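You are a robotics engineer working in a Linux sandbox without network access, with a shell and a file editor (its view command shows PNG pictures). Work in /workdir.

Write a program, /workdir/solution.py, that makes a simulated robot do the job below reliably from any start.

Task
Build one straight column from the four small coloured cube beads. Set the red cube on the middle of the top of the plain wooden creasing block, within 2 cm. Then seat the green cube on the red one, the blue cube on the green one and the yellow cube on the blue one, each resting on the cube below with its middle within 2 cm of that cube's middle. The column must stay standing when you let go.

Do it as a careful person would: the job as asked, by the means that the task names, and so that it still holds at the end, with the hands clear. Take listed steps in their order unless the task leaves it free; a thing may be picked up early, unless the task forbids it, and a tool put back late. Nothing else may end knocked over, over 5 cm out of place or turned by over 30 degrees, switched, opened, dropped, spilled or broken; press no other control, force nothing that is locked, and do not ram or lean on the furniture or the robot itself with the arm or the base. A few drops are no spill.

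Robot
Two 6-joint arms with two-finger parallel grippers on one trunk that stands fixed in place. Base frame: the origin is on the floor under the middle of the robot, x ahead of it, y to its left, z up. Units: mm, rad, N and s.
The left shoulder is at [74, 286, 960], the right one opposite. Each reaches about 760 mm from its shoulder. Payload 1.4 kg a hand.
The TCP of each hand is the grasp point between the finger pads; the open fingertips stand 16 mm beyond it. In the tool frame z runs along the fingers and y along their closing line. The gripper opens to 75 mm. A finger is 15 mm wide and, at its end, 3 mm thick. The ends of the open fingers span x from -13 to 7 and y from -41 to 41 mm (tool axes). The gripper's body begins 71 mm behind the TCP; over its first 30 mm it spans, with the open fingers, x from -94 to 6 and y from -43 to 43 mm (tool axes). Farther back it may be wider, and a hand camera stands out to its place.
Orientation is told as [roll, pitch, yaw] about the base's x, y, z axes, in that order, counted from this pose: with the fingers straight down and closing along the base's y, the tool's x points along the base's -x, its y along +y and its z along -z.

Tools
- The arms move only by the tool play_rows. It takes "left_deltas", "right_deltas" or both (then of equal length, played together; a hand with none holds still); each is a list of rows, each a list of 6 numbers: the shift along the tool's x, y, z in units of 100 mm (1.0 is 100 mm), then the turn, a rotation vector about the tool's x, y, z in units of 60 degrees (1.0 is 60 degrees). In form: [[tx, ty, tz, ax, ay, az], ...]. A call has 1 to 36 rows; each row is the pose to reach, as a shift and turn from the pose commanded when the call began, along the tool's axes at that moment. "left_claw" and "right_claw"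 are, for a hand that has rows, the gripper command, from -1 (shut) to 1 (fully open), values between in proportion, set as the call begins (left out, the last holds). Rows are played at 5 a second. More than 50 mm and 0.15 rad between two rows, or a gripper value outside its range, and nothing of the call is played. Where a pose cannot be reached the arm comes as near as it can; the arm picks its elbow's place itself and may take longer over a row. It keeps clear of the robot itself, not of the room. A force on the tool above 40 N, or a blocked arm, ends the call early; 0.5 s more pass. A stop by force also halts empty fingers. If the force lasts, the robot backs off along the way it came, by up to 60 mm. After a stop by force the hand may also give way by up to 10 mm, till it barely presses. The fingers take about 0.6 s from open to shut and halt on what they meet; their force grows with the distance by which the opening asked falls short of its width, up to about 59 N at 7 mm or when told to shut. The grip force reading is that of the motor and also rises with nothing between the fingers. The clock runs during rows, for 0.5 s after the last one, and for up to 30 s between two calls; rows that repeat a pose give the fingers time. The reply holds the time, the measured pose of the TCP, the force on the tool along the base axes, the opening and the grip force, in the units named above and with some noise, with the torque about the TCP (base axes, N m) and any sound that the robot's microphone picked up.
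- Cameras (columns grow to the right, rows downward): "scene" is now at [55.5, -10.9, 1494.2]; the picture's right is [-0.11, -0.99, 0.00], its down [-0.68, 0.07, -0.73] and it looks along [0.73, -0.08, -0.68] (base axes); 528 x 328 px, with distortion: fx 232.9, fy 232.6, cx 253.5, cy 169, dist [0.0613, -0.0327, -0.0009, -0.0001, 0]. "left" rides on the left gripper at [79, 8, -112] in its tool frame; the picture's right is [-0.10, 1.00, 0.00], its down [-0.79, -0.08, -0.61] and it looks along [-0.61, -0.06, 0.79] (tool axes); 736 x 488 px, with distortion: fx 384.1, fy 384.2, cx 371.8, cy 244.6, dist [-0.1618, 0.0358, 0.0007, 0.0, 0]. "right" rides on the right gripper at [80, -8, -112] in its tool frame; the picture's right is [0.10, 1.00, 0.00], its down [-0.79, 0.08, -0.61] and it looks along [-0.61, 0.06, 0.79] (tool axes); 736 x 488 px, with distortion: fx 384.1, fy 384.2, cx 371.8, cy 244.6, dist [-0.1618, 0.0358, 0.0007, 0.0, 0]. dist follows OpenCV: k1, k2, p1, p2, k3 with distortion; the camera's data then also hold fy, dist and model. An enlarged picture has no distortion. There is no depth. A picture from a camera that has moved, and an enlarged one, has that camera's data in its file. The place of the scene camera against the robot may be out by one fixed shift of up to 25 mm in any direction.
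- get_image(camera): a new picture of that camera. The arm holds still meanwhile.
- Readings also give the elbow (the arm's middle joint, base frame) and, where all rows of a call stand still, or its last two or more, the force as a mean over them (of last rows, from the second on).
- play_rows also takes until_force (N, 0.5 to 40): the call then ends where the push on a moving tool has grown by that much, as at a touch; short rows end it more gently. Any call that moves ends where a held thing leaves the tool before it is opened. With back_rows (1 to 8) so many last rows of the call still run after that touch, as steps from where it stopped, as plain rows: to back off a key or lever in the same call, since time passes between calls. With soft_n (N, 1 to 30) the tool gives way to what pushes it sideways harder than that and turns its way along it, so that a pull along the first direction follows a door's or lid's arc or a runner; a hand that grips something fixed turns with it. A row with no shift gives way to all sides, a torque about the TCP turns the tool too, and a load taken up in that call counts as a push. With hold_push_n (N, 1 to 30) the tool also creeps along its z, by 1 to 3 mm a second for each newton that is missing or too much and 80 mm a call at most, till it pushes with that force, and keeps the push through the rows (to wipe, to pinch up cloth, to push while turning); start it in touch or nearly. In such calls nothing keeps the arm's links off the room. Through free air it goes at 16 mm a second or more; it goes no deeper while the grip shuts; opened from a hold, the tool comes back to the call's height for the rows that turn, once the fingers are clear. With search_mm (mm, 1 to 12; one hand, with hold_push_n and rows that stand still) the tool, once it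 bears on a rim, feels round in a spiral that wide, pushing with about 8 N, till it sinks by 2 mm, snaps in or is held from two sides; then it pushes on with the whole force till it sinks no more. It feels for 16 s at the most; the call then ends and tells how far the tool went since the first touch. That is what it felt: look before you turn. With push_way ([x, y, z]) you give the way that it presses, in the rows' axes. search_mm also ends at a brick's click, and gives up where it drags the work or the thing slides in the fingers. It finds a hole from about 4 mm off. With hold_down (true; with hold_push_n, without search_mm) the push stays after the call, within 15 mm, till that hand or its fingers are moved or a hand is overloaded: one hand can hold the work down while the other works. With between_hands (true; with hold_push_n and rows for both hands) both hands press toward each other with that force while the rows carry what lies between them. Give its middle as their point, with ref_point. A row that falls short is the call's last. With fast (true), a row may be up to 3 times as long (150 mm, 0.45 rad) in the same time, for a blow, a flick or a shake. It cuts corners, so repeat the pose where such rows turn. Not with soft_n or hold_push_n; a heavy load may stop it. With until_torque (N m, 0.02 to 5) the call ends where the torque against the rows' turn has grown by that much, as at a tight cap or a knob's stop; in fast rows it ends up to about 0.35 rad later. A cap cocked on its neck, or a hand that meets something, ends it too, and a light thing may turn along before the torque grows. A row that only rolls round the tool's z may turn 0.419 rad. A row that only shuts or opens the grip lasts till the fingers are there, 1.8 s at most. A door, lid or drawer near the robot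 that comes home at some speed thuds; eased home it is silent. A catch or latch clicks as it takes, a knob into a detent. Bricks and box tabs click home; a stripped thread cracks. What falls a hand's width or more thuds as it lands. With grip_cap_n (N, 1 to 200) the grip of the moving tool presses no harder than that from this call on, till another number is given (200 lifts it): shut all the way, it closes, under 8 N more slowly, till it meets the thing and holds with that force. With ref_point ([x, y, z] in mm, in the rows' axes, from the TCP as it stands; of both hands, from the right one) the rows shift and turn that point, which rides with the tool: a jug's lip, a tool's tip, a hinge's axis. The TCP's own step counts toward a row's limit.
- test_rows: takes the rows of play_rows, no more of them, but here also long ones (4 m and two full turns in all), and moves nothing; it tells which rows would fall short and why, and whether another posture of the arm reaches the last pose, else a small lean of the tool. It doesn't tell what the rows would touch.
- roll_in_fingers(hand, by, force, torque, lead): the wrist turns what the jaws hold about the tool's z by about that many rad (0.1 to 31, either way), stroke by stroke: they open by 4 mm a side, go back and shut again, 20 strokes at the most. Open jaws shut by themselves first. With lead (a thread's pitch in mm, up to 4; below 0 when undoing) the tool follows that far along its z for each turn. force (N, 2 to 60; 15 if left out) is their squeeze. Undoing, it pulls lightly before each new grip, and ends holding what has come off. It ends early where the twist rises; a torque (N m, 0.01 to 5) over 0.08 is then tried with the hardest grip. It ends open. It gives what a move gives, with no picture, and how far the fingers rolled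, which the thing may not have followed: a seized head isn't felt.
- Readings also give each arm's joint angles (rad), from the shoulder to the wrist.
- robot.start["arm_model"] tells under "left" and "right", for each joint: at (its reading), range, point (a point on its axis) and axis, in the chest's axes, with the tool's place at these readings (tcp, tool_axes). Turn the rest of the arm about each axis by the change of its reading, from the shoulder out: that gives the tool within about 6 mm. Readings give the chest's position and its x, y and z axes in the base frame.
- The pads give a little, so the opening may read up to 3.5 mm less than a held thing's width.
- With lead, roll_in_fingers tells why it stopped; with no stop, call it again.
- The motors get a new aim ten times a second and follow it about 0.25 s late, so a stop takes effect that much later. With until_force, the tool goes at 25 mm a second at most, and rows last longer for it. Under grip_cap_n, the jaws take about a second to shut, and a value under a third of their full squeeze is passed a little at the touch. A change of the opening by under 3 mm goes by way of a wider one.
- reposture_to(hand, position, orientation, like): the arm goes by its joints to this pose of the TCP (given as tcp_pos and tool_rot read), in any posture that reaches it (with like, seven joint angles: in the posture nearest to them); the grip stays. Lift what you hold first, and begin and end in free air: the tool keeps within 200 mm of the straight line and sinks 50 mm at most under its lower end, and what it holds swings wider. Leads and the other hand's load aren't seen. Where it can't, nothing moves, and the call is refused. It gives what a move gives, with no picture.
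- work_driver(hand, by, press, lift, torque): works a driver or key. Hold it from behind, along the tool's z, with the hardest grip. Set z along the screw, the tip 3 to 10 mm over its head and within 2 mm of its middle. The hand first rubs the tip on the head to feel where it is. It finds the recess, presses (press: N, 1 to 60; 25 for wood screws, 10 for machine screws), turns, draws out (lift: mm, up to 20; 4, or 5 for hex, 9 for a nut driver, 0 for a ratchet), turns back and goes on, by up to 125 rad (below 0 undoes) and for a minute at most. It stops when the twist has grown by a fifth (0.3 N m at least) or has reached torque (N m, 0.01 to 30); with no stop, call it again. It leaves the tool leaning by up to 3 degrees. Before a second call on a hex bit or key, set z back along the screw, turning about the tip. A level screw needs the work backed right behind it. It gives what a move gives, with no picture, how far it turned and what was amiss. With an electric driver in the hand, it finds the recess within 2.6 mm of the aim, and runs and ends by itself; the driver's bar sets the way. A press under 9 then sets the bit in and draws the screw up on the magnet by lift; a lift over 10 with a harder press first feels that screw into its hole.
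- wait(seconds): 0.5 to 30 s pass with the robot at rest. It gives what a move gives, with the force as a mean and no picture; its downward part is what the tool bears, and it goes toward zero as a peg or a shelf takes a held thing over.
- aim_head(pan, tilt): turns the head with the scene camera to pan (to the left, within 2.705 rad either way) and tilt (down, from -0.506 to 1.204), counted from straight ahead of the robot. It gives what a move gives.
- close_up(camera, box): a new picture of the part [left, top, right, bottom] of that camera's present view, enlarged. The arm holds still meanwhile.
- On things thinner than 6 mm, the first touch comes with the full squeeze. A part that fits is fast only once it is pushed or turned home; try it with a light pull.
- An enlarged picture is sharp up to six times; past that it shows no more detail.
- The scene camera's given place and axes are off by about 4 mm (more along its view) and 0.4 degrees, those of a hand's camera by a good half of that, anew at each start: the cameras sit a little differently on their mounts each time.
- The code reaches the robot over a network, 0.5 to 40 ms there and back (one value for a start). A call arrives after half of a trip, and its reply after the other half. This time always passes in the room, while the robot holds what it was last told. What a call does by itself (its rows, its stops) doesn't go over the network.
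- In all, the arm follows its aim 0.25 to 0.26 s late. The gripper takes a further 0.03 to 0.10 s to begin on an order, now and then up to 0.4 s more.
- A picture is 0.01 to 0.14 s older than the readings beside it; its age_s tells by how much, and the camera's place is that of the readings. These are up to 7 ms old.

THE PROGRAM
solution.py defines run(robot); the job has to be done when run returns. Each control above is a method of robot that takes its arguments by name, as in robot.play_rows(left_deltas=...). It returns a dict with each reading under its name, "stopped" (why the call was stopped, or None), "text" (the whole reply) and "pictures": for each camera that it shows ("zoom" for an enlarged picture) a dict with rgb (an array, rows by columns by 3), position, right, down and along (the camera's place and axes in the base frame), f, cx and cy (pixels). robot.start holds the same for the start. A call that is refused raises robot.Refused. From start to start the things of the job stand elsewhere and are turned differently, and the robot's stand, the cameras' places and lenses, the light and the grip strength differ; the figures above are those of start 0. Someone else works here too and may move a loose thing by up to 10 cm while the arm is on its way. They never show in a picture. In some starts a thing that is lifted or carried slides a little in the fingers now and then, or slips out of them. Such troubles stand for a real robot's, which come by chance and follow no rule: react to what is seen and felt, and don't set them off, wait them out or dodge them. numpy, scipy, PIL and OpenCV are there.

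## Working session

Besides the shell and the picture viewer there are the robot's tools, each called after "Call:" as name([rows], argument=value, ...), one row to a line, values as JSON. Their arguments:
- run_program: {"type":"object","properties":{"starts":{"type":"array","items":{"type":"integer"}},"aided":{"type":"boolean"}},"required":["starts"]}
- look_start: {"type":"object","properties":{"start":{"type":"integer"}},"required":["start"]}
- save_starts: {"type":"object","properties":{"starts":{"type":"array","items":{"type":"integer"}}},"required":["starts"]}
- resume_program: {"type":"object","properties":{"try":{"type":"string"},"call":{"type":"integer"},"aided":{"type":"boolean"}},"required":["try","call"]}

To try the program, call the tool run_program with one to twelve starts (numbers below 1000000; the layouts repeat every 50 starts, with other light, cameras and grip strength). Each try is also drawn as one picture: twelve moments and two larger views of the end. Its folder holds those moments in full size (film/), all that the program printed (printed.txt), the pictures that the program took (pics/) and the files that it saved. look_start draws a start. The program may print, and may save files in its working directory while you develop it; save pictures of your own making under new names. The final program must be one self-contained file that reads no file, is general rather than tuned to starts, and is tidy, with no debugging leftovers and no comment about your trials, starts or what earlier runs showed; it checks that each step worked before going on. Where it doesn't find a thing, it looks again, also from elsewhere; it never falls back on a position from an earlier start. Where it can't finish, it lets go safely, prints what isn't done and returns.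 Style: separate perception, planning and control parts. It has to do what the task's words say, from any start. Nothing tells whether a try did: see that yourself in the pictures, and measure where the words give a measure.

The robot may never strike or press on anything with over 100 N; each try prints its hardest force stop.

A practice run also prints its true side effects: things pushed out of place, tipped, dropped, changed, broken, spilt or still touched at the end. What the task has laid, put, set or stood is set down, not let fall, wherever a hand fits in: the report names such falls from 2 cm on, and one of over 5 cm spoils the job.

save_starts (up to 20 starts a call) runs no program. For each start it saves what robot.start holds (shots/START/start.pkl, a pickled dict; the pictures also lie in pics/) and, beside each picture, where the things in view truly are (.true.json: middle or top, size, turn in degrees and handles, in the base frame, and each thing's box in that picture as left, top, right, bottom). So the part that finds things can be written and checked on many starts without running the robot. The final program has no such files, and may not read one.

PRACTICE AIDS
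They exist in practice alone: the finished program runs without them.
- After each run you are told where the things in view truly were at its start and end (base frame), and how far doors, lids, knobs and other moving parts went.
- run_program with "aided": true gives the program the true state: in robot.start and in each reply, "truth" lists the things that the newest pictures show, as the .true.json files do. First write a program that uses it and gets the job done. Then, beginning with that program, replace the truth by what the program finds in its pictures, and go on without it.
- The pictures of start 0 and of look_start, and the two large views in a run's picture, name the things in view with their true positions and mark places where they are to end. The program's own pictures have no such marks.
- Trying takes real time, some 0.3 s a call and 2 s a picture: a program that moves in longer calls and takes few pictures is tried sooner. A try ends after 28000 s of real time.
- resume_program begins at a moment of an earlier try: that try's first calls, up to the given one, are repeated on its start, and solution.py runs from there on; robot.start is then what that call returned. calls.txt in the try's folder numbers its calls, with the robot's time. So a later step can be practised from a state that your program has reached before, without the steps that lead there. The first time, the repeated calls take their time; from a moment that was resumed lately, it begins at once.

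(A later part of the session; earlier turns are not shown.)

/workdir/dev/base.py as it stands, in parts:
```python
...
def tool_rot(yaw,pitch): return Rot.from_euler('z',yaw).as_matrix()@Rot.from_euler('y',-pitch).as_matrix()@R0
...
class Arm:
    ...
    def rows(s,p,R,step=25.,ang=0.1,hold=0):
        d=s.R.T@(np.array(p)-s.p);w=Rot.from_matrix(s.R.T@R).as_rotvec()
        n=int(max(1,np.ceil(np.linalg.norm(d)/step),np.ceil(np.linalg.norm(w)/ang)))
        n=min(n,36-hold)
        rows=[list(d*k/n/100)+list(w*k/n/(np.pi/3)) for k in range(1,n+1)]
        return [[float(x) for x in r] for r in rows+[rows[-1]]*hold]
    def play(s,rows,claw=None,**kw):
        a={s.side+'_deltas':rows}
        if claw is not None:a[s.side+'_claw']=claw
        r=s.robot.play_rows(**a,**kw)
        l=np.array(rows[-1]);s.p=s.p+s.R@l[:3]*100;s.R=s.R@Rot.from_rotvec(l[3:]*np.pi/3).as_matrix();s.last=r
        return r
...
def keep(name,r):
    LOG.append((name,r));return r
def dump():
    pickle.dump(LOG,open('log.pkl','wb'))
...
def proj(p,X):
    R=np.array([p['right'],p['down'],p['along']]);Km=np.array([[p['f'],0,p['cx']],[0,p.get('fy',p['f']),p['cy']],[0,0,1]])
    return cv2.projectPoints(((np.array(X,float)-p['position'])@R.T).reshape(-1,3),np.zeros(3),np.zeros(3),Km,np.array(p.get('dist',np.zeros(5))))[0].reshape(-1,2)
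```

```bash
cd /workdir; d=$(ls -d runs/* | tail -1); cut -c1-140 $d/printed.txt; python3 -c "
import cv2,numpy as np,glob
f=sorted(glob.glob('$d/pics/*.png'))[3:]
a=[cv2.resize(cv2.imread(x),(640,420)) for x in f]
cv2.imwrite('dev/v.png',np.vstack([np.hstack(a[0::2]),np.hstack(a[1::2])]))"
```

```text
 t=3.2 left cmd [330. 330. 980.] err [-2.2  0.   0.9] rot [ 0.1 -0.1 -0.1] F [-4.2, -1.9, -2.4] gap 75.0 q [-0.094, 0.154, 0.0, 1.655, 1.332
 t=7.9 right cmd [ 640. -130.  880.] err [-1.7 -3.4  5. ] rot [ 0.1 -0.1 -0.6] F [-8.2, -1.8, 1.9] gap 26.0 q [0.283, 0.7, 0.0, 1.744, -0.50
 t=9.7 right cmd [ 640. -130.  830.] err [ 2.3 -1.4  8.6] rot [ 0.3 -0.5 -0.5] F [0.3, -0.2, 2.4] gap 26.0 q [0.283, 0.827, 0.0, 1.744, -0.6
down t=10.8 right cmd [ 640. -130.  824.] err [ 1.8 -1.4  6.3] rot [ 0.2 -0.2 -0.5] F [-2.6, -2.4, 2.5] gap 26.0 q [0.284, 0.846, 0.0, 1.744
down t=11.9 right cmd [ 640. -130.  818.] err [ 1.2 -1.5  6.1] rot [ 0.1 -0.  -0.5] F [-1.7, -0.5, 2.7] gap 26.0 q [0.284, 0.862, 0.0, 1.745
down t=13.1 right cmd [ 640. -130.  812.] err [ 1.1 -1.6  5.9] rot [ 0.1 -0.1 -0.5] F [-1.9, -0.3, 1.6] gap 26.0 q [0.283, 0.878, 0.0, 1.745
down t=14.2 right cmd [ 640. -130.  806.] err [-0.1 -1.4  3.4] rot [ 0.1  0.2 -0.5] F [-4.1, -0.9, 2.7] gap 26.0 q [0.284, 0.899, 0.0, 1.744
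down t=15.4 right cmd [ 640. -130.  800.] err [ 0.3 -2.8  3.5] rot [ 0.1  0.2 -0.5] F [1.3, 0.7, 0.9] gap 26.0 q [0.281, 0.915, 0.0, 1.744, 
down t=16.5 right cmd [ 640. -130.  794.] err [-1.1 -2.1  1.9] rot [ 0.   0.4 -0.5] F [-5.0, -1.5, 2.0] gap 26.0 q [0.284, 0.932, 0.0, 1.744
down t=17.6 right cmd [ 640. -130.  788.] err [ 0.5 -1.8  7.8] rot [ 0.1  0.1 -0.5] F [-6.9, -2.5, 5.1] gap 26.0 q [0.284, 0.939, 0.0, 1.738
down t=18.8 right cmd [ 640. -130.  782.] err [ 0.8 -1.9 13.3] rot [ 0.1 -0.  -0.5] F [-7.4, -2.4, 8.3] gap 26.0 q [0.283, 0.941, 0.0, 1.738
down t=19.9 right cmd [ 640. -130.  776.] err [ 1.2 -1.  18.6] rot [ 0.2 -0.  -0.4] F [-9.9, -2.7, 12.5] gap 26.0 q [0.283, 0.944, 0.0, 1.73
 t=21.6 right cmd [ 640. -130.  880.] err [ -1.7  -1.5 -13.9] rot [-0.2  1.2 -0.3] F [-0.7, -0.5, -3.0] gap 26.0 q [0.284, 0.763, 0.0, 1.517
 t=23.3 right cmd [ 640. -130.  830.] err [2.9 0.7 9.8] rot [ 0.3 -0.5 -0.2] F [2.2, -1.0, 2.1] gap 26.0 q [0.284, 0.824, 0.0, 1.55, -0.244,
down t=24.2 right cmd [ 640. -130.  824.] err [2.3 0.4 8.2] rot [ 0.3 -0.5 -0.2] F [0.7, 0.6, 0.8] gap 26.0 q [0.284, 0.84, 0.0, 1.559, -0.2
down t=25.2 right cmd [ 640. -130.  818.] err [2.4 0.2 8.3] rot [ 0.3 -0.5 -0.2] F [0.9, 0.3, 2.1] gap 26.0 q [0.284, 0.852, 0.0, 1.559, -0.
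down t=26.1 right cmd [ 640. -130.  812.] err [3.  0.6 8.4] rot [ 0.3 -0.6 -0.2] F [3.7, 0.0, 1.7] gap 26.0 q [0.284, 0.867, 0.0, 1.56, -0.2
down t=27.0 right cmd [ 640. -130.  806.] err [3.1 1.  9.5] rot [ 0.3 -0.6 -0.2] F [0.3, -0.8, 2.2] gap 26.0 q [0.284, 0.878, 0.0, 1.562, -0
down t=28.0 right cmd [ 640. -130.  800.] err [2.9 0.4 8.2] rot [ 0.2 -0.5 -0.2] F [-0.9, -0.3, 2.2] gap 26.0 q [0.284, 0.894, 0.0, 1.564, -
down t=28.9 right cmd [ 640. -130.  794.] err [2.3 0.3 7.8] rot [ 0.2 -0.4 -0.2] F [-1.8, -0.1, 2.2] gap 26.0 q [0.284, 0.908, 0.0, 1.566, -
down t=29.9 right cmd [ 640. -130.  788.] err [2.6 0.3 7.2] rot [ 0.3 -0.5 -0.2] F [-0.4, -0.4, 3.0] gap 26.0 q [0.284, 0.925, 0.0, 1.566, -
down t=30.8 right cmd [ 640. -130.  782.] err [2.4 0.2 7.6] rot [ 0.3 -0.5 -0.2] F [-4.2, -1.3, 2.6] gap 26.0 q [0.284, 0.939, 0.0, 1.566, -
down t=31.7 right cmd [ 640. -130.  776.] err [2.  0.1 7.6] rot [ 0.2 -0.4 -0.2] F [-0.8, -0.9, 2.9] gap 26.0 q [0.284, 0.953, 0.0, 1.567, -
down t=32.7 right cmd [ 640. -130.  770.] err [1.1 0.7 6.4] rot [ 0.1 -0.1 -0.2] F [1.3, -0.2, 1.7] gap 26.0 q [0.286, 0.969, 0.0, 1.567, -0
down t=33.6 right cmd [ 640. -130.  764.] err [1.2 0.1 7. ] rot [ 0.2 -0.2 -0.2] F [-1.6, 0.1, 1.7] gap 26.0 q [0.284, 0.983, 0.0, 1.567, -0
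down t=34.5 right cmd [ 640. -130.  758.] err [ 1.4  0.7 11.6] rot [ 0.2 -0.5 -0.2] F [-3.8, -1.9, 5.3] gap 26.0 q [0.286, 0.988, 0.0, 1.567
down t=35.5 right cmd [ 640. -130.  752.] err [ 3.2  0.4 17.3] rot [ 0.4 -1.1 -0.2] F [-6.3, -2.5, 5.5] gap 26.0 q [0.284, 0.993, 0.0, 1.567
 t=37.3 right cmd [ 640. -130.  880.] err [ -3.4  -2.5 -12. ] rot [-0.4  1.2 -0.2] F [-1.1, -0.7, -4.4] gap 26.0 q [0.283, 0.808, 0.0, 1.337
 t=38.9 right cmd [ 640. -130.  830.] err [ 2.7 -1.4  9.8] rot [ 0.1 -0.5 -0.2] F [-0.9, -0.2, 2.3] gap 26.0 q [0.283, 0.86, 0.0, 1.381, 0.0
down t=40.0 right cmd [ 640. -130.  824.] err [ 2.7 -0.2 11.1] rot [ 0.2 -0.8 -0.2] F [1.2, 0.8, 2.9] gap 26.0 q [0.284, 0.869, 0.0, 1.389, 
down t=41.1 right cmd [ 640. -130.  818.] err [ 2.8 -0.3 11.1] rot [ 0.2 -0.8 -0.2] F [-0.2, -0.9, 1.8] gap 26.0 q [0.284, 0.88, 0.0, 1.393,
down t=42.2 right cmd [ 640. -130.  812.] err [ 2.8 -0.4  9.8] rot [ 0.1 -0.6 -0.2] F [-0.6, -0.6, 1.8] gap 26.0 q [0.284, 0.894, 0.0, 1.4, 
down t=43.4 right cmd [ 640. -130.  806.] err [ 2.8  0.2 11.2] rot [ 0.2 -0.7 -0.2] F [-0.8, -0.1, 1.1] gap 26.0 q [0.284, 0.904, 0.0, 1.401
down t=44.5 right cmd [ 640. -130.  800.] err [ 2.3 -0.8  8.9] rot [ 0.1 -0.5 -0.2] F [-5.7, -0.9, 3.9] gap 26.0 q [0.284, 0.92, 0.0, 1.405,
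down t=45.7 right cmd [ 640. -130.  794.] err [2.8 0.3 9. ] rot [ 0.1 -0.5 -0.2] F [-1.5, -0.6, 1.6] gap 26.0 q [0.284, 0.934, 0.0, 1.407, -
down t=46.8 right cmd [ 640. -130.  788.] err [ 2.6  0.4 10.2] rot [ 0.1 -0.6 -0.1] F [-1.6, -0.6, 2.4] gap 26.0 q [0.286, 0.942, 0.0, 1.41,
down t=47.9 right cmd [ 640. -130.  782.] err [2.7 0.5 8.9] rot [ 0.1 -0.6 -0.1] F [-5.1, -2.7, 3.0] gap 26.0 q [0.286, 0.958, 0.0, 1.41, -0
down t=49.1 right cmd [ 640. -130.  776.] err [3.  0.4 9.2] rot [ 0.1 -0.6 -0.1] F [0.7, -0.8, 2.0] gap 26.0 q [0.286, 0.972, 0.0, 1.412, -0
down t=50.2 right cmd [ 640. -130.  770.] err [ 3.5 -0.8  9.8] rot [ 0.1 -0.6 -0.2] F [2.2, 1.4, 2.6] gap 26.0 q [0.283, 0.984, 0.0, 1.412, 
down t=51.4 right cmd [ 640. -130.  764.] err [ 3.4  0.6 10. ] rot [ 0.1 -0.7 -0.1] F [0.4, 0.7, 1.8] gap 26.0 q [0.286, 0.998, 0.0, 1.414, 
down t=52.5 right cmd [ 640. -130.  758.] err [ 3.4  0.6 11.3] rot [ 0.1 -0.7 -0.2] F [-0.9, -1.0, 2.7] gap 26.0 q [0.284, 1.009, 0.0, 1.414
down t=53.6 right cmd [ 640. -130.  752.] err [ 3.3  0.5 16.6] rot [ 0.1 -0.7 -0.1] F [-6.5, -2.5, 5.2] gap 26.0 q [0.284, 1.011, 0.0, 1.414
 t=55.0 right cmd [ 640. -130.  852.] err [-1.5 -0.6 -9.7] rot [-0.4  0.9 -0.1] F [-0.7, -0.8, -2.3] gap 26.0 q [0.286, 0.853, 0.0, 1.365, 0
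```

View /workdir/dev/v.png

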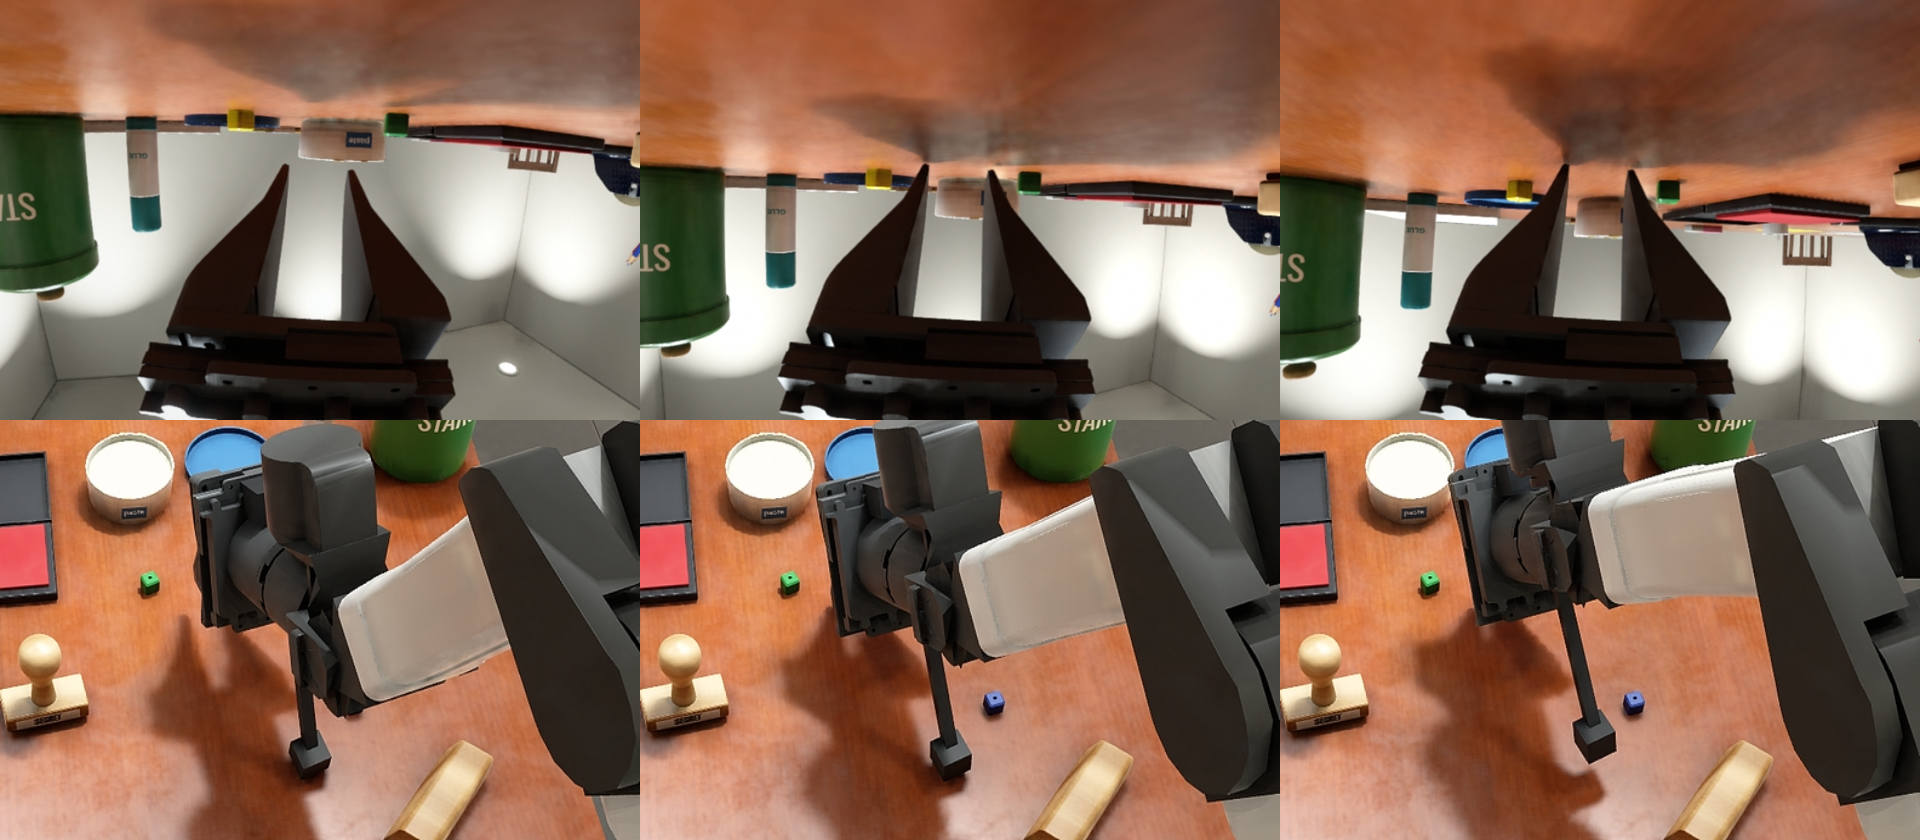

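```bash
cd /workdir; cat > dev/e5.py <<'EOF'
def run(robot):
    L=Arm(robot,'left');R=Arm(robot,'right')
    keep('start',robot.start)
    for A,sg in ((L,1),(R,-1)):
        A.play(A.rows([A.p[0],A.p[1],1000],A.R,step=40))
        A.play(A.rows([340,sg*400,990],tool_rot(-sg*0.75,0.45),step=40))
    robot.aim_head(pan=0.0,tilt=1.0)
    r=keep('scene',robot.get_image(camera='scene'));p=r['pictures']['scene']
    u=proj(p,[[x,y,740] for x in (230,820) for y in (-440,380)])
    lo=u.min(0);hi=u.max(0);mid=(lo+hi)/2
    for x0,x1 in((lo[0],mid[0]+2),(mid[0]-2,hi[0])):
        for y0,y1 in((lo[1],mid[1]+2),(mid[1]-2,hi[1])):
            keep('tile',robot.close_up(camera='scene',box=[int(x0),int(y0),int(x1),int(y1)]))
    keep('left',robot.get_image(camera='left'));keep('right',robot.get_image(camera='right'))
    dump()
EOF
cat dev/base.py dev/e5.py > solution.py
```

```text
(no output)
```

Call:
run_program(starts=[4,9,14,15,21,22,23,29,30,33,36,39], aided=true)

```text
start 4: the program ran to its end; ended at 8 s after 12 calls; force stops 0; side effects: none; picture: runs/007_start4/film.png
truly, at the start (base frame, mm): bead middle [433.0, 134.0, 746.0], turned 88.0 degrees; creasing block middle [450.0, 201.0, 752.0], turned -114.0 degrees; bead middle [413.0, -47.0, 746.0], turned -106.0 degrees; bead middle [524.0, -6.0, 746.0], turned 114.0 degrees; rubber stamp middle [520.0, 290.0, 777.0], turned -82.0 degrees; pen cap middle [646.0, 309.0, 745.0], turned -158.0 degrees; ink pad middle [654.0, 90.0, 746.0], turned -90.0 degrees; black pen middle [668.0, 254.0, 745.0], turned -158.0 degrees; tape dispenser middle [682.0, 339.0, 768.0], turned -20.0 degrees; eraser middle [663.0, 387.0, 749.0], turned -34.0 degrees; colored pencil middle [679.0, 423.0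, 827.0], turned -91.0 degrees; pencil pot middle [661.0, 431.0, 788.0], turned -90.0 degrees; colored pencil middle [679.0, 431.0, 826.0], turned -90.0 degrees; pencil middle [679.0, 440.0, 827.0], turned -89.0 degrees; ink pad lid middle [729.0, 90.0, 743.0], turned to 178.0 degrees (shut 0.0, open 178.0); folded note middle [421.0, 580.0, 744.0]
truly, at the end (base frame, mm): bead middle [433.0, 134.0, 746.0], turned 88.0 degrees; creasing block middle [450.0, 201.0, 752.0], turned -114.0 degrees; bead middle [463.0, 98.0, 746.0], turned 64.0 degrees; bead middle [413.0, -47.0, 746.0], turned -106.0 degrees; bead middle [524.0, -6.0, 746.0], turned 114.0 degrees; rubber stamp middle [520.0, 290.0, 777.0], turned -82.0 degrees; folded note middle [421.0, 580.0, 744.0]; colored pencil middle [679.0, 423.0, 827.0], turned -91.0 degrees; colored pencil middle [679.0, 431.0, 826.0], turned -90.0 degrees; pencil middle [679.0, 440.0, 827.0], turned -89.0 degrees; pencil pot middle [661.0, 431.0, 788.0], turned -90.0 degrees; pen cap middle [646.0, 309.0, 745.0], turned -158.0 degrees; eraser middle [663.0, 387.0, 749.0], turned -34.0 degrees; tape roll middle [679.0, 340.0, 783.0], turned -20.0 degrees; tape dispenser middle [682.0, 339.0, 768.0], turned -20.0 degrees; black pen middle [668.0, 254.0, 745.0], turned -158.0 degrees
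truly, parts that move: ink pad lid turns from 0 (shut) to 178 (open) degrees: 178 at the start, 178 to 178 on the way, 178 at the end

start 9: the program ran to its end; ended at 8 s after 12 calls; force stops 0; side effects: none; picture: runs/007_start9/film.png
truly, at the start (base frame, mm): bead middle [470.0, 19.0, 746.0], turned -82.0 degrees; creasing block middle [502.0, -153.0, 752.0], turned -76.0 degrees; bead middle [474.0, 95.0, 746.0], turned -173.0 degrees; bead middle [322.0, -93.0, 746.0], turned -162.0 degrees; bead middle [640.0, -114.0, 746.0], turned -167.0 degrees; folded note middle [421.0, 580.0, 744.0]; rubber stamp middle [520.0, 70.0, 777.0], turned -82.0 degrees; pencil middle [679.0, 439.0, 827.0], turned -89.0 degrees; colored pencil middle [679.0, 423.0, 827.0], turned -91.0 degrees; colored pencil middle [679.0, 431.0, 826.0], turned -90.0 degrees; pencil pot middle [661.0, 431.0, 788.0], turned -90.0 degrees; sticker tin lid middle [745.0, -272.0, 868.0], turned -80.0 degrees
truly, at the end (base frame, mm): bead middle [470.0, 19.0, 746.0], turned -82.0 degrees; creasing block middle [502.0, -153.0, 752.0], turned -76.0 degrees; bead middle [474.0, 95.0, 746.0], turned -173.0 degrees; bead middle [322.0, -93.0, 746.0], turned -162.0 degrees; bead middle [640.0, -114.0, 746.0], turned -167.0 degrees; folded note middle [421.0, 580.0, 744.0]; colored pencil middle [679.0, 423.0, 827.0], turned -91.0 degrees; pencil middle [679.0, 439.0, 827.0], turned -89.0 degrees; colored pencil middle [679.0, 431.0, 826.0], turned -90.0 degrees; pencil pot middle [661.0, 431.0, 788.0], turned -90.0 degrees; eraser middle [663.0, 387.0, 749.0], turned -34.0 degrees; tape roll middle [679.0, 340.0, 783.0], turned -20.0 degrees; pen cap middle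 [646.0, 309.0, 745.0], turned -158.0 degrees; tape dispenser middle [682.0, 338.0, 768.0], turned -20.0 degrees; sticker tin lid middle [745.0, -272.0, 868.0], turned -80.0 degrees; black pen middle [668.0, 254.0, 745.0], turned -158.0 degrees

start 14: the program ran to its end; ended at 8 s after 12 calls; force stops 0; side effects: none; picture: runs/007_start14/film.png
truly, at the start (base frame, mm): bead middle [480.0, 114.0, 746.0], turned -78.0 degrees; creasing block middle [537.0, -221.0, 752.0], turned -169.0 degrees; bead middle [691.0, -61.0, 746.0], turned -25.0 degrees; bead middle [416.0, -203.0, 746.0], turned 60.0 degrees; bead middle [535.0, -43.0, 746.0], turned -118.0 degrees; folded note middle [471.0, 530.0, 744.0]; rubber stamp middle [570.0, 18.0, 777.0], turned -82.0 degrees
truly, at the end (base frame, mm): bead middle [480.0, 114.0, 746.0], turned -78.0 degrees; creasing block middle [537.0, -221.0, 752.0], turned -169.0 degrees; bead middle [691.0, -61.0, 746.0], turned -25.0 degrees; bead middle [416.0, -203.0, 746.0], turned 60.0 degrees; bead middle [535.0, -43.0, 746.0], turned -118.0 degrees; folded note middle [471.0, 530.0, 744.0]; pencil middle [729.0, 389.0, 827.0], turned -89.0 degrees; colored pencil middle [729.0, 373.0, 827.0], turned -91.0 degrees; colored pencil middle [729.0, 381.0, 826.0], turned -90.0 degrees; pencil pot middle [711.0, 381.0, 788.0], turned -90.0 degrees; eraser middle [713.0, 337.0, 749.0], turned -34.0 degrees

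start 15: the program ran to its end; ended at 8 s after 12 calls; force stops 0; side effects: none; picture: runs/007_start15/film.png
truly, at the start (base frame, mm): bead middle [300.0, 143.0, 746.0], turned 3.0 degrees; creasing block middle [426.0, 31.0, 752.0], turned -135.0 degrees; bead middle [403.0, 173.0, 746.0], turned -50.0 degrees; bead middle [360.0, -165.0, 746.0], turned -24.0 degrees; bead middle [484.0, -40.0, 746.0], turned -78.0 degrees; rubber stamp middle [409.0, 120.0, 777.0], turned -82.0 degrees; ink pad middle [604.0, 90.0, 746.0], turned -90.0 degrees; sticker tin lid middle [695.0, -272.0, 868.0], turned -80.0 degrees; pen cap middle [596.0, 309.0, 745.0], turned -158.0 degrees; black pen middle [618.0, 254.0, 745.0], turned -158.0 degrees; paste tub middle [670.0, -30.0, 755.0], turned -90.0 degrees; paste tub lid middle [692.0, -115.0, 743.0], turned -90.0 degrees; sticker tin middle [695.0, -272.0, 800.0], turned -80.0 degrees; tape spool middle [633.0, 339.0, 784.0], turned -20.0 degrees; tape roll middle [629.0, 340.0, 783.0], turned -20.0 degrees; glue stick middle [715.0, -190.0, 785.0], turned -80.0 degrees
truly, at the end (base frame, mm): bead middle [300.0, 143.0, 746.0], turned 3.0 degrees; creasing block middle [426.0, 31.0, 752.0], turned -135.0 degrees; bead middle [403.0, 173.0, 746.0], turned -50.0 degrees; bead middle [360.0, -165.0, 746.0], turned -24.0 degrees; bead middle [484.0, -40.0, 746.0], turned -78.0 degrees; folded note middle [371.0, 580.0, 744.0]; colored pencil middle [629.0, 423.0, 827.0], turned -91.0 degrees; colored pencil middle [629.0, 431.0, 826.0], turned -90.0 degrees; pencil middle [629.0, 439.0, 827.0], turned -89.0 degrees; pencil pot middle [611.0, 431.0, 788.0], turned -90.0 degrees; rubber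 stamp middle [409.0, 120.0, 777.0], turned -82.0 degrees; tape spool middle [633.0, 339.0, 784.0], turned -20.0 degrees; tape roll middle [629.0, 340.0, 783.0], turned -20.0 degrees; eraser middle [613.0, 387.0, 749.0], turned -34.0 degrees; pen cap middle [596.0, 309.0, 745.0], turned -158.0 degrees; tape dispenser middle [632.0, 338.0, 768.0], turned -20.0 degrees

start 21: the program ran to its end; ended at 8 s after 12 calls; force stops 0; side effects: none; picture: runs/007_start21/film.png
truly, at the start (base frame, mm): bead middle [342.0, 91.0, 746.0], turned 37.0 degrees; creasing block middle [418.0, -141.0, 752.0], turned -128.0 degrees; bead middle [509.0, 57.0, 746.0], turned -11.0 degrees; bead middle [511.0, -171.0, 746.0], turned -30.0 degrees; bead middle [608.0, -192.0, 746.0], turned 73.0 degrees; folded note middle [421.0, 530.0, 744.0]; pencil middle [679.0, 389.0, 827.0], turned -89.0 degrees; pencil pot middle [661.0, 381.0, 788.0], turned -90.0 degrees; colored pencil middle [679.0, 381.0, 826.0], turned -90.0 degrees; colored pencil middle [679.0, 373.0, 827.0], turned -91.0 degrees; eraser middle [663.0, 337.0, 749.0], turned -34.0 degrees; tape roll middle [679.0, 290.0, 783.0], turned -20.0 degrees; tape spool middle [683.0, 289.0, 784.0], turned -20.0 degrees; pen cap middle [646.0, 259.0, 745.0], turned -158.0 degrees; tape dispenser middle [682.0, 288.0, 768.0], turned -20.0 degrees; crayon case lid middle [562.0, 825.0, 781.0], turned to -0.0 degrees (shut 0.0, open 115.0)
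truly, at the end (base frame, mm): bead middle [342.0, 91.0, 746.0], turned 37.0 degrees; creasing block middle [418.0, -141.0, 752.0], turned -128.0 degrees; bead middle [509.0, 57.0, 746.0], turned -11.0 degrees; bead middle [511.0, -171.0, 746.0], turned -30.0 degrees; bead middle [608.0, -192.0, 746.0], turned 73.0 degrees; folded note middle [421.0, 530.0, 744.0]; pencil middle [679.0, 389.0, 827.0], turned -89.0 degrees; colored pencil middle [679.0, 373.0, 827.0], turned -91.0 degrees; colored pencil middle [679.0, 381.0, 826.0], turned -90.0 degrees; pencil pot middle [661.0, 381.0, 788.0], turned -90.0 degrees; eraser middle [663.0, 337.0, 749.0], turned -34.0 degrees; tape roll middle [679.0, 290.0, 783.0], turned -20.0 degrees; pen cap middle [646.0, 259.0, 745.0], turned -158.0 degrees; sticker tin lid middle [745.0, -322.0, 868.0], turned -80.0 degrees; tape dispenser middle [682.0, 288.0, 768.0], turned -20.0 degrees
truly, parts that move: crayon case lid turns from 0 (shut) to 115 (open) degrees: -0 at the start, -0 to -0 on the way, -0 at the end

start 22: the program ran to its end; ended at 8 s after 12 calls; force stops 0; side effects: none; picture: runs/007_start22/film.png
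truly, at the start (base frame, mm): bead middle [484.0, 154.0, 746.0], turned -156.0 degrees; creasing block middle [516.0, -68.0, 752.0], turned 111.0 degrees; bead middle [691.0, -27.0, 746.0], turned 179.0 degrees; bead middle [461.0, -208.0, 746.0], turned 168.0 degrees; bead middle [707.0, -67.0, 746.0], turned 167.0 degrees; folded note middle [471.0, 580.0, 744.0]; rubber stamp middle [570.0, 88.0, 777.0], turned -82.0 degrees; sticker tin lid middle [795.0, -272.0, 868.0], turned -80.0 degrees; sticker tin middle [795.0, -272.0, 800.0], turned -80.0 degrees; glue stick cap middle [815.0, -190.0, 822.0], turned -80.0 degrees; glue stick middle [815.0, -190.0, 785.0], turned -80.0 degrees; paste tub lid middle [792.0, -115.0, 743.0], turned -90.0 degrees
truly, at the end (base frame, mm): bead middle [484.0, 154.0, 746.0], turned -156.0 degrees; creasing block middle [516.0, -68.0, 752.0], turned 111.0 degrees; bead middle [691.0, -27.0, 746.0], turned 179.0 degrees; bead middle [461.0, -208.0, 746.0], turned 168.0 degrees; bead middle [707.0, -67.0, 746.0], turned 167.0 degrees; folded note middle [471.0, 580.0, 744.0]; colored pencil middle [729.0, 423.0, 827.0], turned -91.0 degrees; colored pencil middle [729.0, 431.0, 826.0], turned -90.0 degrees; pencil middle [729.0, 439.0, 827.0], turned -89.0 degrees; pencil pot middle [711.0, 431.0, 788.0], turned -90.0 degrees; pen cap middle [696.0, 309.0, 745.0], turned -158.0 degrees; eraser middle [713.0, 387.0, 749.0], turned -34.0 degrees; rubber stamp middle [570.0, 88.0, 777.0], turned -82.0 degrees; tape roll middle [729.0, 340.0, 783.0], turned -20.0 degrees

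start 23: the program ran to its end; ended at 8 s after 12 calls; force stops 0; side effects: none; picture: runs/007_start23/film.png
truly, at the start (base frame, mm): bead middle [401.0, 150.0, 746.0], turned -178.0 degrees; creasing block middle [420.0, -24.0, 752.0], turned -39.0 degrees; bead middle [409.0, 52.0, 746.0], turned -62.0 degrees; bead middle [538.0, -80.0, 746.0], turned 85.0 degrees; rubber stamp middle [520.0, 213.0, 777.0], turned -82.0 degrees; ink pad middle [654.0, 90.0, 746.0], turned -90.0 degrees; black pen middle [668.0, 254.0, 745.0], turned -158.0 degrees; sticker tin lid middle [745.0, -272.0, 868.0], turned -80.0 degrees; pen cap middle [646.0, 309.0, 745.0], turned -158.0 degrees; glue stick cap middle [765.0, -190.0, 822.0], turned -80.0 degrees; sticker tin middle [745.0, -272.0, 800.0], turned -80.0 degrees; paste tub middle [720.0, -30.0, 755.0], turned -90.0 degrees; tape spool middle [683.0, 339.0, 784.0], turned -20.0 degrees; tape roll middle [679.0, 340.0, 783.0], turned -20.0 degrees; paste tub lid middle [742.0, -115.0, 743.0], turned -90.0 degrees; glue stick middle [765.0, -190.0, 785.0], turned -80.0 degrees
truly, at the end (base frame, mm): bead middle [401.0, 150.0, 746.0], turned -178.0 degrees; creasing block middle [420.0, -24.0, 752.0], turned -39.0 degrees; bead middle [616.0, 10.0, 746.0], turned 106.0 degrees; bead middle [409.0, 52.0, 746.0], turned -62.0 degrees; bead middle [538.0, -80.0, 746.0], turned 85.0 degrees; folded note middle [421.0, 580.0, 744.0]; rubber stamp middle [520.0, 213.0, 777.0], turned -82.0 degrees; colored pencil middle [679.0, 423.0, 827.0], turned -91.0 degrees; colored pencil middle [679.0, 431.0, 826.0], turned -90.0 degrees; pencil middle [679.0, 439.0, 827.0], turned -89.0 degrees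; pencil pot middle [661.0, 431.0, 788.0], turned -90.0 degrees; eraser middle [663.0, 387.0, 749.0], turned -34.0 degrees; pen cap middle [646.0, 309.0, 745.0], turned -158.0 degrees; tape roll middle [679.0, 340.0, 783.0], turned -20.0 degrees; tape dispenser middle [682.0, 338.0, 768.0], turned -20.0 degrees; black pen middle [668.0, 254.0, 745.0], turned -158.0 degrees

start 29: the program ran to its end; ended at 8 s after 12 calls; force stops 0; side effects: none; picture: runs/007_start29/film.png
truly, at the start (base frame, mm): bead middle [474.0, 122.0, 746.0], turned 58.0 degrees; creasing block middle [430.0, 48.0, 752.0], turned -45.0 degrees; bead middle [475.0, -157.0, 746.0], turned 112.0 degrees; bead middle [563.0, 46.0, 746.0], turned 72.0 degrees; rubber stamp middle [570.0, 170.0, 777.0], turned -82.0 degrees; folded note middle [471.0, 530.0, 744.0]; pen cap middle [696.0, 259.0, 745.0], turned -158.0 degrees; colored pencil middle [729.0, 373.0, 827.0], turned -91.0 degrees; tape roll middle [729.0, 290.0, 783.0], turned -20.0 degrees; pencil pot middle [711.0, 381.0, 788.0], turned -90.0 degrees; colored pencil middle [729.0, 381.0, 826.0], turned -90.0 degrees; eraser middle [713.0, 337.0, 749.0], turned -34.0 degrees; pencil middle [729.0, 389.0, 827.0], turned -89.0 degrees; black pen middle [718.0, 204.0, 745.0], turned -158.0 degrees; tape dispenser middle [732.0, 288.0, 768.0], turned -20.0 degrees; ink pad middle [704.0, 40.0, 746.0], turned -90.0 degrees
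truly, at the end (base frame, mm): bead middle [474.0, 122.0, 746.0], turned 58.0 degrees; creasing block middle [430.0, 48.0, 752.0], turned -45.0 degrees; bead middle [506.0, 136.0, 746.0], turned 176.0 degrees; bead middle [475.0, -157.0, 746.0], turned 112.0 degrees; bead middle [563.0, 46.0, 746.0], turned 72.0 degrees; folded note middle [471.0, 530.0, 744.0]; rubber stamp middle [570.0, 170.0, 777.0], turned -82.0 degrees; pencil middle [729.0, 389.0, 827.0], turned -89.0 degrees; colored pencil middle [729.0, 373.0, 827.0], turned -91.0 degrees; colored pencil middle [729.0, 381.0, 826.0], turned -90.0 degrees; pencil pot middle [711.0, 381.0, 788.0], turned -90.0 degrees; eraser middle [713.0, 337.0, 749.0], turned -34.0 degrees

start 30: the program ran to its end; ended at 8 s after 12 calls; force stops 0; side effects: none; picture: runs/007_start30/film.png
truly, at the start (base frame, mm): bead middle [472.0, -33.0, 746.0], turned -175.0 degrees; creasing block middle [332.0, -86.0, 752.0], turned -149.0 degrees; bead middle [273.0, -283.0, 746.0], turned -41.0 degrees; bead middle [547.0, -261.0, 746.0], turned -17.0 degrees; rubber stamp middle [470.0, 23.0, 777.0], turned -82.0 degrees; ink pad middle [604.0, 90.0, 746.0], turned -90.0 degrees; sticker tin lid middle [695.0, -272.0, 868.0], turned -80.0 degrees; top desk pedestal drawer middle [428.0, 0.0, 522.0], slid to 0.0 (shut 0.0, open 325.0); sticker tin middle [695.0, -272.0, 800.0], turned -80.0 degrees; paste tub middle [670.0, -30.0, 755.0], turned -90.0 degrees; black pen middle [618.0, 254.0, 745.0], turned -158.0 degrees; glue stick cap middle [715.0, -190.0, 822.0], turned -80.0 degrees; ink pad lid middle [679.0, 90.0, 743.0], turned to 178.0 degrees (shut 0.0, open 178.0)
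truly, at the end (base frame, mm): bead middle [472.0, -33.0, 746.0], turned -175.0 degrees; creasing block middle [332.0, -86.0, 752.0], turned -149.0 degrees; bead middle [512.0, -86.0, 746.0], turned 152.0 degrees; bead middle [273.0, -283.0, 746.0], turned -41.0 degrees; bead middle [547.0, -261.0, 746.0], turned -17.0 degrees; folded note middle [371.0, 580.0, 744.0]; colored pencil middle [629.0, 423.0, 827.0], turned -91.0 degrees; colored pencil middle [629.0, 431.0, 826.0], turned -90.0 degrees; pencil middle [629.0, 440.0, 827.0], turned -89.0 degrees; pencil pot middle [611.0, 431.0, 788.0], turned -90.0 degrees; tape spool middle [633.0, 339.0, 784.0], turned -20.0 degrees; tape roll middle [629.0, 340.0, 783.0], turned -20.0 degrees; eraser middle [613.0, 387.0, 749.0], turned -34.0 degrees; pen cap middle [596.0, 309.0, 745.0], turned -158.0 degrees; tape dispenser middle [632.0, 339.0, 768.0], turned -20.0 degrees; black pen middle [618.0, 254.0, 745.0], turned -158.0 degrees
truly, parts that move: top desk pedestal drawer slides from 0 (shut) to 325 (open) mm: 0 at the start, 0 to 0 on the way, 0 at the end; ink pad lid turns from 0 (shut) to 178 (open) degrees: 178 at the start, 178 to 178 on the way, 178 at the end

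start 33: the program ran to its end; ended at 8 s after 12 calls; force stops 0; side effects: none; picture: runs/007_start33/film.png
truly, at the start (base frame, mm): bead middle [406.0, -194.0, 746.0], turned 19.0 degrees; creasing block middle [395.0, -59.0, 752.0], turned 111.0 degrees; bead middle [595.0, -40.0, 746.0], turned -179.0 degrees; bead middle [378.0, -143.0, 746.0], turned -33.0 degrees; bead middle [561.0, -359.0, 746.0], turned 141.0 degrees; rubber stamp middle [470.0, -33.0, 777.0], turned -82.0 degrees; sticker tin lid middle [695.0, -322.0, 868.0], turned -80.0 degrees; sticker tin middle [695.0, -322.0, 800.0], turned -80.0 degrees; ink pad middle [604.0, 40.0, 746.0], turned -90.0 degrees; glue stick cap middle [715.0, -240.0, 822.0], turned -80.0 degrees; glue stick middle [715.0, -240.0, 785.0], turned -80.0 degrees
truly, at the end (base frame, mm): bead middle [406.0, -194.0, 746.0], turned 19.0 degrees; creasing block middle [395.0, -59.0, 752.0], turned 111.0 degrees; bead middle [595.0, -40.0, 746.0], turned -179.0 degrees; bead middle [378.0, -143.0, 746.0], turned -33.0 degrees; bead middle [561.0, -359.0, 746.0], turned 141.0 degrees; folded note middle [371.0, 530.0, 744.0]; pencil middle [629.0, 389.0, 827.0], turned -89.0 degrees; colored pencil middle [629.0, 373.0, 827.0], turned -91.0 degrees; colored pencil middle [629.0, 381.0, 826.0], turned -90.0 degrees; pencil pot middle [611.0, 381.0, 788.0], turned -90.0 degrees; eraser middle [613.0, 337.0, 749.0], turned -34.0 degrees; tape roll middle [629.0, 290.0, 783.0], turned -20.0 degrees; sticker tin lid middle [695.0, -322.0, 868.0], turned -80.0 degrees; pen cap middle [596.0, 259.0, 745.0], turned -158.0 degrees; tape dispenser middle [632.0, 288.0, 768.0], turned -20.0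 degrees; sticker tin middle [695.0, -322.0, 800.0], turned -80.0 degrees

start 36: the program ran to its end; ended at 8 s after 12 calls; force stops 0; side effects: none; picture: runs/007_start36/film.png
truly, at the start (base frame, mm): bead middle [336.0, 48.0, 746.0], turned 87.0 degrees; creasing block middle [354.0, 185.0, 752.0], turned -163.0 degrees; bead middle [347.0, -180.0, 746.0], turned 168.0 degrees; bead middle [493.0, 59.0, 746.0], turned 13.0 degrees; rubber stamp middle [470.0, 196.0, 777.0], turned -82.0 degrees; ink pad middle [604.0, 90.0, 746.0], turned -90.0 degrees; black pen middle [618.0, 254.0, 745.0], turned -158.0 degrees; pen cap middle [596.0, 309.0, 745.0], turned -158.0 degrees; tape spool middle [633.0, 339.0, 784.0], turned -20.0 degrees; tape roll middle [629.0, 340.0, 783.0], turned -20.0 degrees; sticker tin lid middle [695.0, -272.0, 868.0], turned -80.0 degrees; paste tub middle [670.0, -30.0, 755.0], turned -90.0 degrees; ink pad lid middle [679.0, 90.0, 743.0], turned to 178.0 degrees (shut 0.0, open 178.0); glue stick cap middle [715.0, -190.0, 822.0], turned -80.0 degrees; tape dispenser middle [632.0, 338.0, 768.0], turned -20.0 degrees; paste tub lid middle [692.0, -115.0, 743.0], turned -90.0 degrees
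truly, at the end (base frame, mm): bead middle [336.0, 48.0, 746.0], turned 87.0 degrees; creasing block middle [354.0, 185.0, 752.0], turned -163.0 degrees; bead middle [539.0, 4.0, 746.0], turned -42.0 degrees; bead middle [347.0, -180.0, 746.0], turned 168.0 degrees; bead middle [493.0, 59.0, 746.0], turned 13.0 degrees; folded note middle [371.0, 580.0, 744.0]; rubber stamp middle [470.0, 196.0, 777.0], turned -82.0 degrees; colored pencil middle [629.0, 423.0, 827.0], turned -91.0 degrees; colored pencil middle [629.0, 431.0, 826.0], turned -90.0 degrees; pencil middle [629.0, 439.0, 827.0], turned -89.0 degrees; pencil pot middle [611.0, 431.0, 788.0], turned -90.0 degrees; tape spool middle [633.0, 339.0, 784.0], turned -20.0 degrees; tape roll middle [629.0, 340.0, 783.0], turned -20.0 degrees; eraser middle [613.0, 387.0, 749.0], turned -34.0 degrees; pen cap middle [596.0, 309.0, 745.0], turned -158.0 degrees; tape dispenser middle [632.0, 338.0, 768.0], turned -20.0 degrees
truly, parts that move: ink pad lid turns from 0 (shut) to 178 (open) degrees: 178 at the start, 178 to 178 on the way, 178 at the end

start 39: the program ran to its end; ended at 8 s after 12 calls; force stops 0; side effects: none; picture: runs/007_start39/film.png
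truly, at the start (base frame, mm): bead middle [404.0, -46.0, 746.0], turned -59.0 degrees; creasing block middle [325.0, 42.0, 752.0], turned -61.0 degrees; bead middle [418.0, -85.0, 746.0], turned 170.0 degrees; bead middle [396.0, -177.0, 746.0], turned 93.0 degrees; bead middle [554.0, -159.0, 746.0], turned 122.0 degrees; rubber stamp middle [418.0, 70.0, 777.0], turned -82.0 degrees; ink pad middle [604.0, 40.0, 746.0], turned -90.0 degrees; black pen middle [618.0, 204.0, 745.0], turned -158.0 degrees; pen cap middle [596.0, 259.0, 745.0], turned -158.0 degrees; ink pad lid middle [679.0, 40.0, 743.0], turned to 178.0 degrees (shut 0.0, open 178.0); tape roll middle [629.0, 290.0, 783.0], turned -20.0 degrees; paste tub middle [670.0, -80.0, 755.0], turned -90.0 degrees; tape dispenser middle [632.0, 288.0, 768.0], turned -20.0 degrees; eraser middle [613.0, 337.0, 749.0], turned -34.0 degrees; top desk pedestal drawer middle [428.0, -50.0, 522.0], slid to 0.0 (shut 0.0, open 325.0); colored pencil middle [629.0, 373.0, 827.0], turned -91.0 degrees
truly, at the end (base frame, mm): bead middle [404.0, -46.0, 746.0], turned -59.0 degrees; creasing block middle [325.0, 42.0, 752.0], turned -61.0 degrees; bead middle [418.0, -85.0, 746.0], turned 170.0 degrees; bead middle [396.0, -177.0, 746.0], turned 93.0 degrees; bead middle [554.0, -159.0, 746.0], turned 122.0 degrees; folded note middle [371.0, 530.0, 744.0]; pencil middle [629.0, 389.0, 827.0], turned -89.0 degrees; colored pencil middle [629.0, 373.0, 827.0], turned -91.0 degrees; colored pencil middle [629.0, 381.0, 826.0], turned -90.0 degrees; pencil pot middle [611.0, 381.0, 788.0], turned -90.0 degrees; eraser middle [613.0, 337.0, 749.0], turned -34.0 degrees; tape spool middle [633.0, 289.0, 784.0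], turned -20.0 degrees; tape roll middle [629.0, 290.0, 783.0], turned -20.0 degrees; pen cap middle [596.0, 259.0, 745.0], turned -158.0 degrees; sticker tin lid middle [695.0, -322.0, 868.0], turned -80.0 degrees; tape dispenser middle [632.0, 288.0, 768.0], turned -20.0 degrees
truly, parts that move: ink pad lid turns from 0 (shut) to 178 (open) degrees: 178 at the start, 178 to 178 on the way, 178 at the end; top desk pedestal drawer slides from 0 (shut) to 325 (open) mm: 0 at the start, 0 to 0 on the way, 0 at the end
```

```bash
cd /workdir; cat > dev/an5.py <<'EOF'
import sys,glob,json;sys.path.insert(0,'dev')
from base import *
def mosaic(tiles,f=900.):
    cs=np.array([[(-t['cx'])/t['f'],(-t['cy'])/t['f'],(t['rgb'].shape[1]-1-t['cx'])/t['f'],(t['rgb'].shape[0]-1-t['cy'])/t['f']] for t in tiles])*f
    lo=cs[:,:2].min(0);hi=cs[:,2:].max(0);W,H=(hi-lo).astype(int);out=np.zeros((H,W,3),np.uint8)
    for t in tiles:
        k=f/t['f'];M=np.array([[k,0,-lo[0]-k*t['cx']],[0,k,-lo[1]-k*t['cy']]])
        cv2.warpAffine(t['rgb'],M,(W,H),dst=out,flags=cv2.INTER_LINEAR,borderMode=cv2.BORDER_TRANSPARENT)
    d=dict(tiles[0]);d.update(rgb=out,f=f,cx=-lo[0],cy=-lo[1]);return d
if __name__=='__main__':
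  ims=[]
  for s in [4,14,21,36]:
    log=pickle.load(open(f'runs/007_start{s}/log.pkl','rb'))
    tiles=[r['pictures']['zoom'] for n,r in log if n=='tile'];m=mosaic(tiles);print([t['f'] for t in tiles],m['rgb'].shape)
    d=dict(log)
    ims.append(np.hstack([cv2.resize(m['rgb'],(900,420))]+[cv2.resize(d[c]['pictures'][c]['rgb'],(560,420)) for c in('left','right')]))
  cv2.imwrite('dev/v.png',np.vstack(ims)[:,:,::-1])
EOF
python3 dev/an5.py
```

```text
[907.8, 907.8, 912.2, 912.2] (579, 1028, 3)
[910.6, 910.6, 909.6, 909.6] (579, 1028, 3)
[911.3, 911.3, 916.0, 916.0] (579, 1026, 3)
[910.5, 910.5, 914.8, 914.8] (579, 1026, 3)
```

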